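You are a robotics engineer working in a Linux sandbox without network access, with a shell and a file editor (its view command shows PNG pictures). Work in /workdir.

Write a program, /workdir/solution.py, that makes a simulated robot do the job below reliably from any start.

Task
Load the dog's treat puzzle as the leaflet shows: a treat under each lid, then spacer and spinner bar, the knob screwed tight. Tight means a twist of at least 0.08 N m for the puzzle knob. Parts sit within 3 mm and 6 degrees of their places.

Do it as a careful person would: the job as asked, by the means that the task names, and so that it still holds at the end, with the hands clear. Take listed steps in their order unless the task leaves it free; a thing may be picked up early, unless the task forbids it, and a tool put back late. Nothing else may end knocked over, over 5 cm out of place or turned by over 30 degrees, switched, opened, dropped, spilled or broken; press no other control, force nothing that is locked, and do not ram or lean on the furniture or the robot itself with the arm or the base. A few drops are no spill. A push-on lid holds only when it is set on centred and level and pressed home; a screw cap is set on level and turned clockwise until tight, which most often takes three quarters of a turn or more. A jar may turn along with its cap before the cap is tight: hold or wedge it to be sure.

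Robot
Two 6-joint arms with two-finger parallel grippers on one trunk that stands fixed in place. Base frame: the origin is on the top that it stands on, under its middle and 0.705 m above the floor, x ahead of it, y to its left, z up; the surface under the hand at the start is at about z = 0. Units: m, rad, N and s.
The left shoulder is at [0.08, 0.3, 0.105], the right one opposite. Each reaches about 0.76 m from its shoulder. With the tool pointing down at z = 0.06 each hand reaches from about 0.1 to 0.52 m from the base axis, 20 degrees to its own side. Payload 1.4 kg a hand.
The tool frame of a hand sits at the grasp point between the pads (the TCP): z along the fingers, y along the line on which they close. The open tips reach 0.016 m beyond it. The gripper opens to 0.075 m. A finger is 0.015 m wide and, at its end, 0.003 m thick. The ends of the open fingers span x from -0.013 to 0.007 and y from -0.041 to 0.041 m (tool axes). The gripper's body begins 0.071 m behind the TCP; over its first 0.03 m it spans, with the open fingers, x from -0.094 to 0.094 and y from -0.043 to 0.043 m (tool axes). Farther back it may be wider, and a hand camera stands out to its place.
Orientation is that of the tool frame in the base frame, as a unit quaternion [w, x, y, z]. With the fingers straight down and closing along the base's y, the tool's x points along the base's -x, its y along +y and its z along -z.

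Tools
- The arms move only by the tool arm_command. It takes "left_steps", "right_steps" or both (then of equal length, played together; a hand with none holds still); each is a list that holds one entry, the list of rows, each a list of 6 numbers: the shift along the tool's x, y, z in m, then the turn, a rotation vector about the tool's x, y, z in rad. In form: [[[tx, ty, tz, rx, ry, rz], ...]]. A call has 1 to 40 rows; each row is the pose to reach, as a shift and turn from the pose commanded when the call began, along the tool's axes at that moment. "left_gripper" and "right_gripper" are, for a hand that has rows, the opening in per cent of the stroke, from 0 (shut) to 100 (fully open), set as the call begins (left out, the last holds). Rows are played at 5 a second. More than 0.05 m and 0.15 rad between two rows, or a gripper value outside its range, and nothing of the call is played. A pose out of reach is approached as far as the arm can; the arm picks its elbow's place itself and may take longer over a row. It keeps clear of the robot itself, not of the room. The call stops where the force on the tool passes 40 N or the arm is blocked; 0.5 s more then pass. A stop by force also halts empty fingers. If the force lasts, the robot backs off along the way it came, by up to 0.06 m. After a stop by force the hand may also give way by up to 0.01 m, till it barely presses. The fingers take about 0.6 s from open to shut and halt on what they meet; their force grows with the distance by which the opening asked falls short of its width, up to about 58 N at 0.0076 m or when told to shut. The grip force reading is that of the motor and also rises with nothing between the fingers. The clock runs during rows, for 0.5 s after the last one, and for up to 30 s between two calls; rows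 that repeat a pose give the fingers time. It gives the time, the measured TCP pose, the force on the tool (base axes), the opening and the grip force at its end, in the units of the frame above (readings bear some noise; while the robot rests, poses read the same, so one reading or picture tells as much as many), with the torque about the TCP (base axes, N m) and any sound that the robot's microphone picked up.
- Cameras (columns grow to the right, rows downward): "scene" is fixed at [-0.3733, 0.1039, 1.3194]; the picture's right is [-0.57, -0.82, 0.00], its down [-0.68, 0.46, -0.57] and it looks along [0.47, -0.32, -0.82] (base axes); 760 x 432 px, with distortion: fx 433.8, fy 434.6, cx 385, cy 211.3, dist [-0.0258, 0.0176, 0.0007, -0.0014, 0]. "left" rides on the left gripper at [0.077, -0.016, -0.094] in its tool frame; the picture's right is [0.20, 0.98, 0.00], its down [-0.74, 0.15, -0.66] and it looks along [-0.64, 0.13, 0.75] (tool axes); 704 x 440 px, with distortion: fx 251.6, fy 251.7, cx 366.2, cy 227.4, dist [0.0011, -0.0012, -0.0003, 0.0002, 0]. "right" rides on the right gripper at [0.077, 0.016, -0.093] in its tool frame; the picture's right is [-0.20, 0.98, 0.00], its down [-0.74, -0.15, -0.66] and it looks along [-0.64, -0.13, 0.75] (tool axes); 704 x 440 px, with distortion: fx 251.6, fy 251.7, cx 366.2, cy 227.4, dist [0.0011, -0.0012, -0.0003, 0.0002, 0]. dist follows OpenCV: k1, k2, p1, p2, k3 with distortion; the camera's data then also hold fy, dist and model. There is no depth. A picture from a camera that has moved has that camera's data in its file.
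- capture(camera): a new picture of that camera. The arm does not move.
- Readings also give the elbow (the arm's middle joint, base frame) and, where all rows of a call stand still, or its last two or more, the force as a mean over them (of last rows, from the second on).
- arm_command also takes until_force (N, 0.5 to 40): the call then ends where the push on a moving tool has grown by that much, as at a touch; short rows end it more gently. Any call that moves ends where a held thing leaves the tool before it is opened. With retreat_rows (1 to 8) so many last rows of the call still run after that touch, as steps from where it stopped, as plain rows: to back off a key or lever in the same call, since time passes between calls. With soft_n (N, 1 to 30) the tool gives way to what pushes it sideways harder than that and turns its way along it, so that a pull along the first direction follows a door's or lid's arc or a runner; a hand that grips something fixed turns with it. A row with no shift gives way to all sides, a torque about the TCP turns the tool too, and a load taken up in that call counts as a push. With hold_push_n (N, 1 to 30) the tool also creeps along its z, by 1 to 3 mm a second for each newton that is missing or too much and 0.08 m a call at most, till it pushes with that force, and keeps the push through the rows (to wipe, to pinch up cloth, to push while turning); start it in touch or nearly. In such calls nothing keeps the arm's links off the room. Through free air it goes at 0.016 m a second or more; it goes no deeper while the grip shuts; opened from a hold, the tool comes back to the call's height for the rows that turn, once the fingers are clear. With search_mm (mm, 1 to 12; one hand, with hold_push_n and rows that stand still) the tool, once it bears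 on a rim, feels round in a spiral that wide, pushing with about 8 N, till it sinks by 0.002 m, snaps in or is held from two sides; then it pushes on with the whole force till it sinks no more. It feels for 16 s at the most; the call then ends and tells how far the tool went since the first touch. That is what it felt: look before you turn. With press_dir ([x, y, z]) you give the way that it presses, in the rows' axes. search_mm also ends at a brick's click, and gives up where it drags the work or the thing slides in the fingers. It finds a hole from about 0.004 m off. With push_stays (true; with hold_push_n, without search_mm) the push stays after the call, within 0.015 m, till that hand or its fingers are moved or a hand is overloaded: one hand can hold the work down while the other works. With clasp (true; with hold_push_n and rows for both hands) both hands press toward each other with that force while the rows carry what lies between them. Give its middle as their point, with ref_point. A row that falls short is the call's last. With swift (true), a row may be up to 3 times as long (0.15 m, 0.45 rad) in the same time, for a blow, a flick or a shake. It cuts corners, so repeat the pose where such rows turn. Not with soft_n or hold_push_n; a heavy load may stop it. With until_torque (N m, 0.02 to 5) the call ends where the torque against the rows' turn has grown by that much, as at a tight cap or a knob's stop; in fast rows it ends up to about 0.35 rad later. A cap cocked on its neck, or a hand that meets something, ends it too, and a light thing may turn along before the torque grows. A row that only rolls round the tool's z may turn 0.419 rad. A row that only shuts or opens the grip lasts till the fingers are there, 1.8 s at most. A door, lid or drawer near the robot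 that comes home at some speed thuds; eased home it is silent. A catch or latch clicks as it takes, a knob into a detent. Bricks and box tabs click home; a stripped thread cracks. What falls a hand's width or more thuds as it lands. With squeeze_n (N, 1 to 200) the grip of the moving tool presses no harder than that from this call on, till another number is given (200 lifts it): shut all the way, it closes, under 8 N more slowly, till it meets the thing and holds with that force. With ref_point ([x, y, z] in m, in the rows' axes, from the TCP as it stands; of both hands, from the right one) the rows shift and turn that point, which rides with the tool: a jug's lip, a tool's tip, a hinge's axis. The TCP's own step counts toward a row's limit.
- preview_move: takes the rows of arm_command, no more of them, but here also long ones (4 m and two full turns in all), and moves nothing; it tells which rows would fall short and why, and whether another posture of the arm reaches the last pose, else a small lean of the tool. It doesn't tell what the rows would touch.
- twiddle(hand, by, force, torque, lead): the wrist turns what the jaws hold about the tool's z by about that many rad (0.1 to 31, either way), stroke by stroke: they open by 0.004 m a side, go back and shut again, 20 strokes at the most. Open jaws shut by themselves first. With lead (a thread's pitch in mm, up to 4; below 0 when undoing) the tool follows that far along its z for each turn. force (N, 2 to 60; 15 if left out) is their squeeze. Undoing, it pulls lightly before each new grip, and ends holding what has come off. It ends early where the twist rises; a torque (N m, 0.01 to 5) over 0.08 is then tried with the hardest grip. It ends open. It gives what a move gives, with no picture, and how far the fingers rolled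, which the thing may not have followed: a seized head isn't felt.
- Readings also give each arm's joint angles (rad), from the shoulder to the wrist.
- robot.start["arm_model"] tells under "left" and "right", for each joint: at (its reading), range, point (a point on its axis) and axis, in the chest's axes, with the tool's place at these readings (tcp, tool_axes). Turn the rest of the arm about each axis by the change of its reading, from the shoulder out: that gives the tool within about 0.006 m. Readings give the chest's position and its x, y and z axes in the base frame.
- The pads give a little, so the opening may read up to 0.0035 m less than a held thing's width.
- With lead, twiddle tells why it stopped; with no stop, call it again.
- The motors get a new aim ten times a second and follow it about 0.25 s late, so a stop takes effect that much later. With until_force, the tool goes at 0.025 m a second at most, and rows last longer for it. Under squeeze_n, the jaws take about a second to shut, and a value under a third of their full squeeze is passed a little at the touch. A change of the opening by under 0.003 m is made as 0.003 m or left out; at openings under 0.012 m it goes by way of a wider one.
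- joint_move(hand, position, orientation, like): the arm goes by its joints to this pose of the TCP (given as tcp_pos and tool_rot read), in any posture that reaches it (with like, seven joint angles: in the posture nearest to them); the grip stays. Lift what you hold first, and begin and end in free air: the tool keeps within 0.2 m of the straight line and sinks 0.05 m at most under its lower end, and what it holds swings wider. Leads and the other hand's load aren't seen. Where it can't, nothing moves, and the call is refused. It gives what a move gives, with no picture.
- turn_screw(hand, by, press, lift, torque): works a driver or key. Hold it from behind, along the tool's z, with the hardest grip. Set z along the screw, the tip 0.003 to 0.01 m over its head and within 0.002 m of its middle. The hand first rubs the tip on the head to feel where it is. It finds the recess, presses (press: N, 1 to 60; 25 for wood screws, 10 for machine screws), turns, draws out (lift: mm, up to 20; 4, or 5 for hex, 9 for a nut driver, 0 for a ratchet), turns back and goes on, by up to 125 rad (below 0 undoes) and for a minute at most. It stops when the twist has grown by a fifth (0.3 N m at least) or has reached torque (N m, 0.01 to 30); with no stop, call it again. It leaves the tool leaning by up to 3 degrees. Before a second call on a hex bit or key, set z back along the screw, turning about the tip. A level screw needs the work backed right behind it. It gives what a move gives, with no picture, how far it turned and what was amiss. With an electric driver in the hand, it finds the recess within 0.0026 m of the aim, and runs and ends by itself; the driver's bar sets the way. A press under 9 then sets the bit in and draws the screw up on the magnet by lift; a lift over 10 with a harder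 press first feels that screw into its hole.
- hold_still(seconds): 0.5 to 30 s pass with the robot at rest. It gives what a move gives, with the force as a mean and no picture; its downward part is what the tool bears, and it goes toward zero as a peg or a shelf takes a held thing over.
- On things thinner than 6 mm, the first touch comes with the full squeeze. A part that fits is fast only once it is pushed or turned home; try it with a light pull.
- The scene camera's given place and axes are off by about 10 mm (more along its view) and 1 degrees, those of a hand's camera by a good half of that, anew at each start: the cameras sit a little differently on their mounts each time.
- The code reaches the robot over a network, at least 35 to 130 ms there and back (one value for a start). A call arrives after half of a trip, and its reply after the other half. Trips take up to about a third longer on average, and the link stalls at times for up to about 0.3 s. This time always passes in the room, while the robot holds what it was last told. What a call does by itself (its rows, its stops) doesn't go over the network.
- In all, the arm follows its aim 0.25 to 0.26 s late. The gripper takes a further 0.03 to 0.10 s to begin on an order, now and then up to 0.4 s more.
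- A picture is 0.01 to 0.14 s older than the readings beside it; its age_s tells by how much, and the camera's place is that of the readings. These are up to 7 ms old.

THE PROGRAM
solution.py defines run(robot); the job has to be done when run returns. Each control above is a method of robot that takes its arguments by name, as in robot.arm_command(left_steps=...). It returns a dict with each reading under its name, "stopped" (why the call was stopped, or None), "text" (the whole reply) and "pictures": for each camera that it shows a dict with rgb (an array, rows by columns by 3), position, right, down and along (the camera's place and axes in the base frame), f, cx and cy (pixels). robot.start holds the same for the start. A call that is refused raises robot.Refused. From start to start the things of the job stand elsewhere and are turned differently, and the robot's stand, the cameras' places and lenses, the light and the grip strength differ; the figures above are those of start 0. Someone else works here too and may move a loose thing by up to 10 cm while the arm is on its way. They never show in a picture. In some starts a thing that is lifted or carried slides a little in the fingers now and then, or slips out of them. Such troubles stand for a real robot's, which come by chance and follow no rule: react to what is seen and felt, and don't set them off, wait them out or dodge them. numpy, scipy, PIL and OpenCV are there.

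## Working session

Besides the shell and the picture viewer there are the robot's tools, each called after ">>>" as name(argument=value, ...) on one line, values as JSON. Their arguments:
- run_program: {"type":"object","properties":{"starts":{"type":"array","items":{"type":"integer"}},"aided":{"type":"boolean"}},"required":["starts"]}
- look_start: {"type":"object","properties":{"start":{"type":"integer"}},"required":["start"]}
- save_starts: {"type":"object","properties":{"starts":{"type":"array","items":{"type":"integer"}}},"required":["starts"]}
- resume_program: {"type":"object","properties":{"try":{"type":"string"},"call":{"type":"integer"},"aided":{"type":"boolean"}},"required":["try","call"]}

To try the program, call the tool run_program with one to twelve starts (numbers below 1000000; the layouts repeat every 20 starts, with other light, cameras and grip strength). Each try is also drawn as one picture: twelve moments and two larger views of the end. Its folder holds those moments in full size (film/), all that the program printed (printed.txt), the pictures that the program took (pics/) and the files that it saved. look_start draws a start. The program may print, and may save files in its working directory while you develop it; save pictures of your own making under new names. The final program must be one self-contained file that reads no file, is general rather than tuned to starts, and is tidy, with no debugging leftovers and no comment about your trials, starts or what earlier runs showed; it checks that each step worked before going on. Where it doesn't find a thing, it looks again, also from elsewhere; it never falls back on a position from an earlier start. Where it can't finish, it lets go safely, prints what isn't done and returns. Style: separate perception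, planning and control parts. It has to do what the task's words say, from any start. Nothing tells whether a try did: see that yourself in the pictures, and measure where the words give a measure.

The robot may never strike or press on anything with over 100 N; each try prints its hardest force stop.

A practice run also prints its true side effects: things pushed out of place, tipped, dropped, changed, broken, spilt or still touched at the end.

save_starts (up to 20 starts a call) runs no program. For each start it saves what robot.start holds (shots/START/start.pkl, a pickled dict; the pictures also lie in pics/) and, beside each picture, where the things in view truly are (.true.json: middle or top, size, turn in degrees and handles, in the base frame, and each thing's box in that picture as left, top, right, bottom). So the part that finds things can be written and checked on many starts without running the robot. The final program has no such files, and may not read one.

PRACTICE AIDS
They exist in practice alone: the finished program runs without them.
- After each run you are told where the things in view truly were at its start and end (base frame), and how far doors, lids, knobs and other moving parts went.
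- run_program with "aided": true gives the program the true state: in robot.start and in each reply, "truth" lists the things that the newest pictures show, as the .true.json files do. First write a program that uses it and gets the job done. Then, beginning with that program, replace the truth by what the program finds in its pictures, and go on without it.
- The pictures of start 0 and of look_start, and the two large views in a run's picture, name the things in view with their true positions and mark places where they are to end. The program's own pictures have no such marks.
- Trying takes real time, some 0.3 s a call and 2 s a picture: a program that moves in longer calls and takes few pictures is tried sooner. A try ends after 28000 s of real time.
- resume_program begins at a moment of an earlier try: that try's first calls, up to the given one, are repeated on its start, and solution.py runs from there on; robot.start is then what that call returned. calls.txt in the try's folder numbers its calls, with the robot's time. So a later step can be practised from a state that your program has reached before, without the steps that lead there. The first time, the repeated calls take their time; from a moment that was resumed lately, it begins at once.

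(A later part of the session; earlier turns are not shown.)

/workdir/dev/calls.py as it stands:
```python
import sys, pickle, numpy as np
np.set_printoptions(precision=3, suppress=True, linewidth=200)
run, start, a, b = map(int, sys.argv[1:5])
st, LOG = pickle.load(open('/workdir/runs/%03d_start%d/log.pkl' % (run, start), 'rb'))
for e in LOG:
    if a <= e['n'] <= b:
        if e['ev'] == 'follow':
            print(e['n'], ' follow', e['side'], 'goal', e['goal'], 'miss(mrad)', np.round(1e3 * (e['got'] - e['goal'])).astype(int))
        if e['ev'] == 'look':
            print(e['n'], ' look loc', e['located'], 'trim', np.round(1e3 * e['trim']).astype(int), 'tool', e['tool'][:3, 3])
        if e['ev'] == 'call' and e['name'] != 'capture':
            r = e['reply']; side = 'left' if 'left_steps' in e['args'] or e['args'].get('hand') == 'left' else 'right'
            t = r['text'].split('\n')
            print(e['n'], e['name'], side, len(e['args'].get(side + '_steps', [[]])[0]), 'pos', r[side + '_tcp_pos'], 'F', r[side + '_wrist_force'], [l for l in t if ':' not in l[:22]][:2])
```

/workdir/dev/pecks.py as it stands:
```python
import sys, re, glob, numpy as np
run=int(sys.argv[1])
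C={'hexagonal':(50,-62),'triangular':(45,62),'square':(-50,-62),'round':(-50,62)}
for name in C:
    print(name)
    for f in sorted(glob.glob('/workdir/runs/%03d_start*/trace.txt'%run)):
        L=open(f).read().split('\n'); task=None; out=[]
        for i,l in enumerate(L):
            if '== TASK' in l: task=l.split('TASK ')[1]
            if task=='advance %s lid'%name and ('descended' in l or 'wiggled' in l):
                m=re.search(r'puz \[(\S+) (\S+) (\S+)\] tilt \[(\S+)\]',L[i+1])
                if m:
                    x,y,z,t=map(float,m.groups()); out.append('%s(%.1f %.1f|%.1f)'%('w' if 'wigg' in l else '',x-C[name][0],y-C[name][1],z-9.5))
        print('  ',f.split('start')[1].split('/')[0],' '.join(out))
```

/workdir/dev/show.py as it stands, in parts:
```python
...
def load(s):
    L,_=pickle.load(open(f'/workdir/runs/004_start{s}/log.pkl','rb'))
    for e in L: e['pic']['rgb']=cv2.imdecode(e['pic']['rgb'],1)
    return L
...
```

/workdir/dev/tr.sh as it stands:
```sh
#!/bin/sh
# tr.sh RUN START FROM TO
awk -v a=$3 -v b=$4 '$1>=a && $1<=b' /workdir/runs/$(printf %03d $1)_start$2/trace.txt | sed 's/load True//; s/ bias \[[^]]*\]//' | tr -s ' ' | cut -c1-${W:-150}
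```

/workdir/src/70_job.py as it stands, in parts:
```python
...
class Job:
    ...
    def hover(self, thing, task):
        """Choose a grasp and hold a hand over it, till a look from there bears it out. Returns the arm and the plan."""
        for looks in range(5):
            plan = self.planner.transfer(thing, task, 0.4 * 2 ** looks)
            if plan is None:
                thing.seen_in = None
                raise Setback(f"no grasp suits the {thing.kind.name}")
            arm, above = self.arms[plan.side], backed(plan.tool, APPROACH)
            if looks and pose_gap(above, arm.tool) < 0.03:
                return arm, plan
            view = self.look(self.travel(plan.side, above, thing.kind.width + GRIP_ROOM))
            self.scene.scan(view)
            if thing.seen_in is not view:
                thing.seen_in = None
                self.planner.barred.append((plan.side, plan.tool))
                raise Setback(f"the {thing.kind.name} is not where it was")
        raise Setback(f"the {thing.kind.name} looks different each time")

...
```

```bash
cd /workdir; for s in 48 49 51 52 55 56 57 59 20 23 27 33; do echo "-- $s"; grep -h "SETBACK\|DROPP\|SHORT\|STOPPED" runs/012_start$s/trace.txt | grep -v "torque\|on purpose" | sed 's/SETBACK the//; s/ is not where it was/ NWIW/' | cut -c1-110 | tr -s ' ' | tr '\n' ';'; echo; done; python dev/pecks.py 12
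```

```text
-- 48
 70 115s treat NWIW;159 254s DROPPING triangular lid [363.8 -60.5 123.7];332 520s DROPPING knob [385.1 -230.2 148.9];
-- 49
151 270s DROPPING triangular lid [391.0 -131.0 128.4];177 313s fingers did not close on the triangular lid;195 347s fingers did not close on the triangular lid;223 392s triangular lid NWIW;242 440s fingers did not close on the triangular lid;270 503s triangular lid NWIW;285 536s triangular lid NWIW;307 590s fingers did not close on the triangular lid;328 635s triangular lid NWIW;341 660s triangular lid NWIW;
-- 51
125 195s hexagonal lid cannot be fitted as it is held;146 228s hand cannot get there;149 232s STOPPED joint_move stopped (left hand): the force on the tool passed its limit at 40 N (the readings ;149 232s SETBACK stopped (left hand): the force on the tool passed its limit at 40 N (the readings are from af;194 303s DROPPING triangular lid [353.6 51.1 100.5];353 545s DROPPING knob [399.6 -396.7 77.6];
-- 52
175 275s DROPPING triangular lid [355.9 -46.0 96.1];355 539s DROPPING knob [341.9 -474.0 95.8];
-- 55
170 268s DROPPING triangular lid [320.4 -39.0 130.4];191 300s hand does not get to the triangular lid;214 342s STOPPED arm_command stopped in row 1 (right hand): the held thing left the tool; the commanded pose i;214 342s SETBACK stopped in row 1 (right hand): the held thing left the tool; the commanded pose is now the me;232 378s hand does not get to the triangular lid;245 400s triangular lid has moved;262 430s hand does not get to the triangular lid;278 454s STOPPED arm_command stopped in row 1 (right hand): the held thing left the tool; the commanded pose i;278 454s SETBACK stopped in row 1 (right hand): the held thing left the tool; the commanded pose is now the me;309 510s triangular lid NWIW;322 534s triangular lid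 NWIW;
-- 56
197 291s DROPPING triangular lid [309.3 -79.3 167.3];419 577s DROPPING knob [309.8 -485.9 74.6];
-- 57
 64 110s STOPPED arm_command stopped in row 1 (right hand): the force on the tool passed its limit at 40 N (th; 64 110s SETBACK stopped in row 1 (right hand): the force on the tool passed its limit at 40 N (the readings a;126 215s hand cannot get there;173 282s DROPPING triangular lid [376.2 50.7 99.0];289 447s SETBACK no grasp suits the spinner bar;293 452s SETBACK no grasp suits the spinner bar;345 537s DROPPING knob [395.1 -66.5 249.2];
-- 59
116 202s treat cannot be fitted as it is held;185 306s DROPPING triangular lid [384.7 74.4 121.3];204 335s fingers did not close on the triangular lid;223 368s fingers did not close on the triangular lid;249 420s fingers did not close on the triangular lid;266 452s SETBACK no grasp suits the triangular lid;276 471s SETBACK no grasp suits the triangular lid;
-- 20
165 275s DROPPING triangular lid [356.7 -33.7 124.5];
-- 23
115 190s hand cannot get there;181 311s DROPPING triangular lid [372.1 -125.4 118.4];433 721s DROPPING knob [343.6 -474.9 92.6];
-- 27
147 247s DROPPING triangular lid [384.2 66.4 102.4];
-- 33
 31 66s SHORT an: row 17 (row 17: the arm would meet the robot's body; short by 0.003 m and 0.052 rad);151 240s DROPPING triangular lid [353.9 169.8 118.0];293 455s DROPPING knob [130.8 -77.5 186.7];316 504s SETBACK no grasp suits the knob;324 518s SETBACK no grasp suits the knob;340 552s hand cannot get there;
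hexagonal
   20 (-0.2 -0.5|0.9) (-0.2 -0.5|0.9)
   23 (-0.3 -0.4|0.9) (-0.2 -0.4|0.9)
   27 (0.9 0.0|3.1) (0.8 0.0|2.9) (1.1 -0.9|-0.8)
   33 (0.5 -0.7|0.4) (0.4 -0.7|0.4)
   48 (-0.2 -0.4|0.8) (-0.1 -0.4|0.9)
   49 (1.3 -0.6|-0.3) (1.3 -0.7|-0.3)
   51 (-0.2 -0.2|0.7) (-0.2 -0.2|0.6)
   52 (-0.5 -0.1|0.7) (-0.3 -0.1|0.7)
   55 (0.0 -0.3|0.8) (0.0 -0.3|0.8)
   56 (-0.4 -0.3|1.0) (-0.3 -0.3|1.0)
   57 (1.1 -0.4|-0.6) (1.0 -0.5|-0.7)
   59 (0.0 -0.5|1.5) (0.2 -0.6|0.8)
triangular
   20 
   23 (4.0 0.5|7.6) w(1.8 1.3|1.8) (1.6 1.2|1.4)
   27 
   33 (0.3 0.0|1.0) (0.3 0.0|1.1)
   48 (0.9 -0.3|7.1) w(0.4 -0.2|1.3) (0.4 -0.2|1.3)
   49 
   51 (1.5 -3.7|9.1) w(-0.8 -0.2|1.7) (-0.7 -0.2|1.7)
   52 (0.8 0.0|6.8) w(0.7 -0.1|1.2) (0.7 -0.1|1.2)
   55 
   56 (-0.7 0.6|1.8) (-0.7 0.6|1.6)
   57 (0.4 -2.6|9.4) w(1.9 -2.0|9.4) w(1.1 -2.8|9.3) w(-0.2 0.4|1.8) (-0.2 0.3|1.8)
   59 
square
   20 
   23 (1.0 0.4|5.9) w(0.9 0.3|0.0) (1.0 0.3|0.0)
   27 
   33 (0.6 -0.4|-0.1) (0.7 -0.4|-0.2)
   48 (0.6 -1.8|10.0) w(0.7 -1.4|4.0) w(0.2 -1.6|3.5) (0.3 -1.8|3.4) (0.3 -1.7|2.9)
   49 
   51 (-1.3 -0.5|-0.4) (-1.1 -0.6|-0.4)
   52 (-0.2 0.3|0.9) (-0.1 0.3|0.8)
   55 
   56 (0.7 -0.2|-0.2) (0.7 -0.1|-0.2)
   57 (0.4 0.7|-0.4) (0.4 0.7|-0.4)
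   59 
round
   20 
   23 (0.8 0.2|-0.3) (0.8 0.2|-0.3)
   27 
   33 (0.8 -0.2|-0.8) (0.8 -0.2|-0.7)
   48 (-0.3 0.5|1.0) (-0.2 0.5|0.9)
   49 
   51 (1.0 -0.2|-0.6) (1.0 -0.2|-0.6)
   52 (-0.2 0.1|1.0) (0.0 0.3|0.8)
   55 
   56 (0.6 0.2|0.2) (0.5 0.2|0.3)
   57 (1.0 -0.4|0.0) (1.1 -0.5|-0.2)
   59 
```

```bash
cd /workdir && dev/tr.sh 12 57 56 68; python dev/calls.py 12 57 62 64 | cut -c1-260; echo; dev/tr.sh 12 51 112 153;  python dev/calls.py 12 51 146 150 | cut -c1-220
```

```text
 56 98s grip w 18.2 f 7.6
 58 100s loc 0 hand [1.3 -0.4 14.9] puz [49.3 -264.2 28.9] tilt [0.2] w 18.0 err [3.2 -0.9 -0.8] yaw [1.2] tilt 0/1
 60 105s loc 8 hand [2.0 -0.2 15.8] puz [45.1 64.1 23.4] tilt [0.7] w 18.0 err [3.2 -0.8 -1.3] yaw [1.1] tilt 1/3
 62 107s loc 3 hand [2.2 -0.1 15.5] puz [44.4 61.4 12.5] tilt [0.6] w 18.0 err [2.2 -0.5 -1.3] yaw [0.6] tilt 1/2
 63 109s descended 13.8 F [2.0, 2.1, 0.5]
 64 110s STOPPED arm_command stopped in row 1 (right hand): the force on the tool passed its limit at 40 N (the readings are from after the stop); the
 64 110s SETBACK stopped in row 1 (right hand): the force on the tool passed its limit at 40 N (the readings are from after the stop); the commanded p
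 64 110s recover
 68 113s in place treat in the triangular well True
 68 113s == TASK advance treat in the square well
 68 113s in place treat in the square well False
 68 113s look_at [268.8 -123.0 15.6] 0.17
62  look loc True trim [-1  4 -8  5 -1 -1] tool [0.366 0.001 0.064]
63 arm_command right 4 pos [0.3637, -0.0007, 0.0514] F [2.0, 2.1, 0.5] ["right joints allow a turn about the tool's z of: [1.222, -2.793]"]
63  follow right goal [0.692 0.807 0.982 1.367 1.536 0.735] miss(mrad) [ 1  0 13 -5 -2  1]
64 arm_command right 2 pos [0.3616, -0.0002, 0.0526] F [0.2, -0.1, 0.3] ["right joints allow a turn about the tool's z of: [1.222, -2.793]", 'stopped in row 1 (right hand): the force on the tool passed its limit at 40 N (the readings are from after the stop); 

113 175s in place treat in the round well True
113 175s == TASK advance hexagonal lid
113 175s look_at [358.8 371.3 24.4] 0.17
116 183s plan ('left', 1.0, 'lean', '[12.0]', '') [356.9 371.3 25.6] ev 0.89 err [-0.1 1.3 -1.4] yaw [29.6] tilt 0/0
118 186s plan ('left', 0.5, 'lean', '[12.0]', '') [354.8 371.9 26.2] ev 0.88 err [-2.2 1.9 -0.8] yaw [29.9] tilt 0/0
123 193s grip w 17.0 f 22.5
125 195s loc False hand [-0.5 0.5 15.2] puz [46.0 434.8 39.2] tilt [0.6] w 17.0 err [-1.8 1.5 -0.4] yaw [29.9] tilt 1/0
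125 195s SETBACK the hexagonal lid cannot be fitted as it is held
125 195s recover
126 196s grip w 17.0 f 22.2
129 199s loc False hand [-0.6 0.6 15.2] puz [48.4 435.0 66.6] tilt [0.6] w 17.0 err [-1.4 0.7 -0.1] yaw [29.8] tilt 1/1
129 199s set_down [320.0 320.0 26.7] [0.6]
131 202s loc False hand [-0.6 0.5 15.2] puz [6.9 380.2 12.8] tilt [0.9] w 17.0 err [-0.0 0.9 0.2] yaw [29.7] tilt 1/1
135 207s plan ('left', 0.9, 'lean', '[12.0]', '') [318.5 323.5 26.3] ev 0.80 err [-1.5 1.5 -0.7] yaw [-29.9] tilt 0/0
137 209s plan ('left', 0.5, 'lean', '[12.0]', '') [318.9 322.8 26.2] ev 0.88 err [-1.1 0.8 -0.8] yaw [-29.9] tilt 0/0
142 217s grip w 17.0 f 20.2
144 219s loc False hand [-2.5 0.4 14.2] puz [13.0 382.6 38.6] tilt [1.0] w 17.0 err [-0.9 1.2 0.9] yaw [30.0] tilt 1/1
146 228s SETBACK the hand cannot get there
146 228s recover
147 229s grip w 17.0 f 22.2
149 232s STOPPED joint_move stopped (left hand): the force on the tool passed its limit at 40 N (the readings are from after the stop); the commanded 
149 232s SETBACK stopped (left hand): the force on the tool passed its limit at 40 N (the readings are from after the stop); the commanded pose is now
149 232s recover
150 233s grip w 17.0 f 22.4
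153 235s loc 12 hand [-2.4 0.4 13.9] puz [92.5 -80.2 68.1] tilt [13.2] w 17.0 err [0.9 -3.0 -0.3] yaw [-29.0] tilt 13/13
153 235s set_down [160.0 60.0 17.9] [0.9]
146 arm_command left 6 pos [0.3624, -0.1401, 0.0856] F [-5.8, 11.0, -5.2] ["left joints allow a turn about the tool's z of: [0.175, 0.0]"]
146  follow left goal [ 1.087  0.979  0.592  1.466  1.689 -1.727] miss(mrad) [ -4  -1 -13 -55  -7   1]
147 arm_command left 2 pos [0.3622, -0.1403, 0.0856] F [-4.0, 9.2, -4.8] ["left joints allow a turn about the tool's z of: [0.175, 0.0]"]
148 arm_command left 5 pos [0.4054, -0.1729, 0.1384] F [-6.8, 13.9, -7.8] ["left joints allow a turn about the tool's z of: [0.175, 0.0]"]
148  follow left goal [ 1.044  1.034  0.356  1.572  1.68  -1.765] miss(mrad) [   3  -17   14 -259   -1   -1]
149 joint_move left 0 pos [0.4013, -0.1681, 0.102] F [5.2, -9.0, 1.7] []
150 arm_command left 2 pos [0.4013, -0.1676, 0.1019] F [3.3, -8.8, 2.1] ["left joints allow a turn about the tool's z of: [0.175, 0.0]"]
```

```bash
cd /workdir && cat > /tmp/a.py <<'E'
import pickle, numpy as np
np.set_printoptions(precision=3, suppress=True, linewidth=200)
st,L=pickle.load(open('runs/012_start51/log.pkl','rb'))
print(np.array(st['arm_model']['left']['range']).T)
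for e in L:
    if e['ev']=='call' and 143<=e['n']<=152 and e['name']!='capture':
        r=e['reply']; print(e['n'],e['name'],r['left_joint angles'],r['left_elbow'],r['left_wrist_force'],r['left_wrist_torque'],r['time'])
        if e['n'] in (146,148): print(np.array(e['args']['left_steps'][0])[[0,-1]])
E
python /tmp/a.py; ls runs/012_start51/film; grep -n "^14[4-9]\|^150" runs/012_start51/calls.txt | cut -c1-150; python dev/rv.py 12:51 153 -r
```

```text
[[-2.583 -1.536  0.     0.035 -1.536  0.035 -2.059]
 [ 3.019  2.059  0.     3.054  1.536  3.107  2.059]]
143 arm_command [-0.082, 0.314, 0.0, 1.653, 1.314, 1.531, -0.099] [0.161, 0.308, 0.356] [-4.8, -0.6, -1.5] [-0.06, -0.07, -0.07] 219.3
145 arm_command [1.056, 0.754, 0.0, 0.763, 1.384, 1.635, -1.677] [0.1589, 0.125, 0.2981] [4.2, -5.9, 3.8] [0.0, 0.1, 0.02] 226.4
146 arm_command [1.086, 0.977, 0.0, 0.583, 1.408, 1.684, -1.724] [0.1711, 0.0891, 0.2529] [-5.8, 11.0, -5.2] [-0.37, -0.29, -0.01] 228.1
[[-0.017  0.01   0.003 -0.005 -0.002  0.085]
 [-0.012  0.003  0.058  0.123  0.026  0.085]]
147 arm_command [1.086, 0.977, 0.0, 0.583, 1.408, 1.684, -1.724] [0.1711, 0.0891, 0.2529] [-4.0, 9.2, -4.8] [-0.39, -0.22, -0.01] 229.1
148 arm_command [1.044, 1.018, 0.0, 0.374, 1.312, 1.679, -1.768] [0.1832, 0.0891, 0.2439] [-6.8, 13.9, -7.8] [-1.43, -0.78, -0.01] 230.9
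[[ 0.013  0.009 -0.007 -0.045 -0.003 -0.011]
 [ 0.03   0.016 -0.03  -0.102  0.017 -0.02 ]]
149 joint_move [1.045, 1.056, 0.0, 0.412, 1.321, 1.679, -1.765] [0.185, 0.0843, 0.2351] [5.2, -9.0, 1.7] [0.13, 0.11, -0.04] 232.0
150 arm_command [1.045, 1.044, 0.0, 0.438, 1.307, 1.679, -1.765] [0.1841, 0.0849, 0.2379] [3.3, -8.8, 2.1] [0.08, 0.05, -0.03] 233.0
151 arm_command [1.025, 0.906, 0.0, 0.567, 1.302, 1.672, -1.787] [0.1779, 0.1048, 0.2679] [3.9, -7.3, 3.0] [0.04, 0.07, -0.01] 234.6
152 joint_move [1.026, 0.906, 0.0, 0.595, 1.293, 1.67, -1.787] [0.1779, 0.1048, 0.2679] [-2.0, 3.0, -3.4] [-0.03, -0.03, 0.0] 235.3
00_0s.png
01_40s.png
02_72s.png
03_110s.png
04_159s.png
05_202s.png
06_289s.png
07_359s.png
08_492s.png
09_692s.png
10_768s.png
11_872s.png
144:144 219.3 s capture
145:145 226.4 s arm_command
146:146 228.1 s arm_command
147:147 229.1 s arm_command
148:148 230.9 s arm_command
149:149 232.0 s joint_move
150:150 233.0 s arm_command
```

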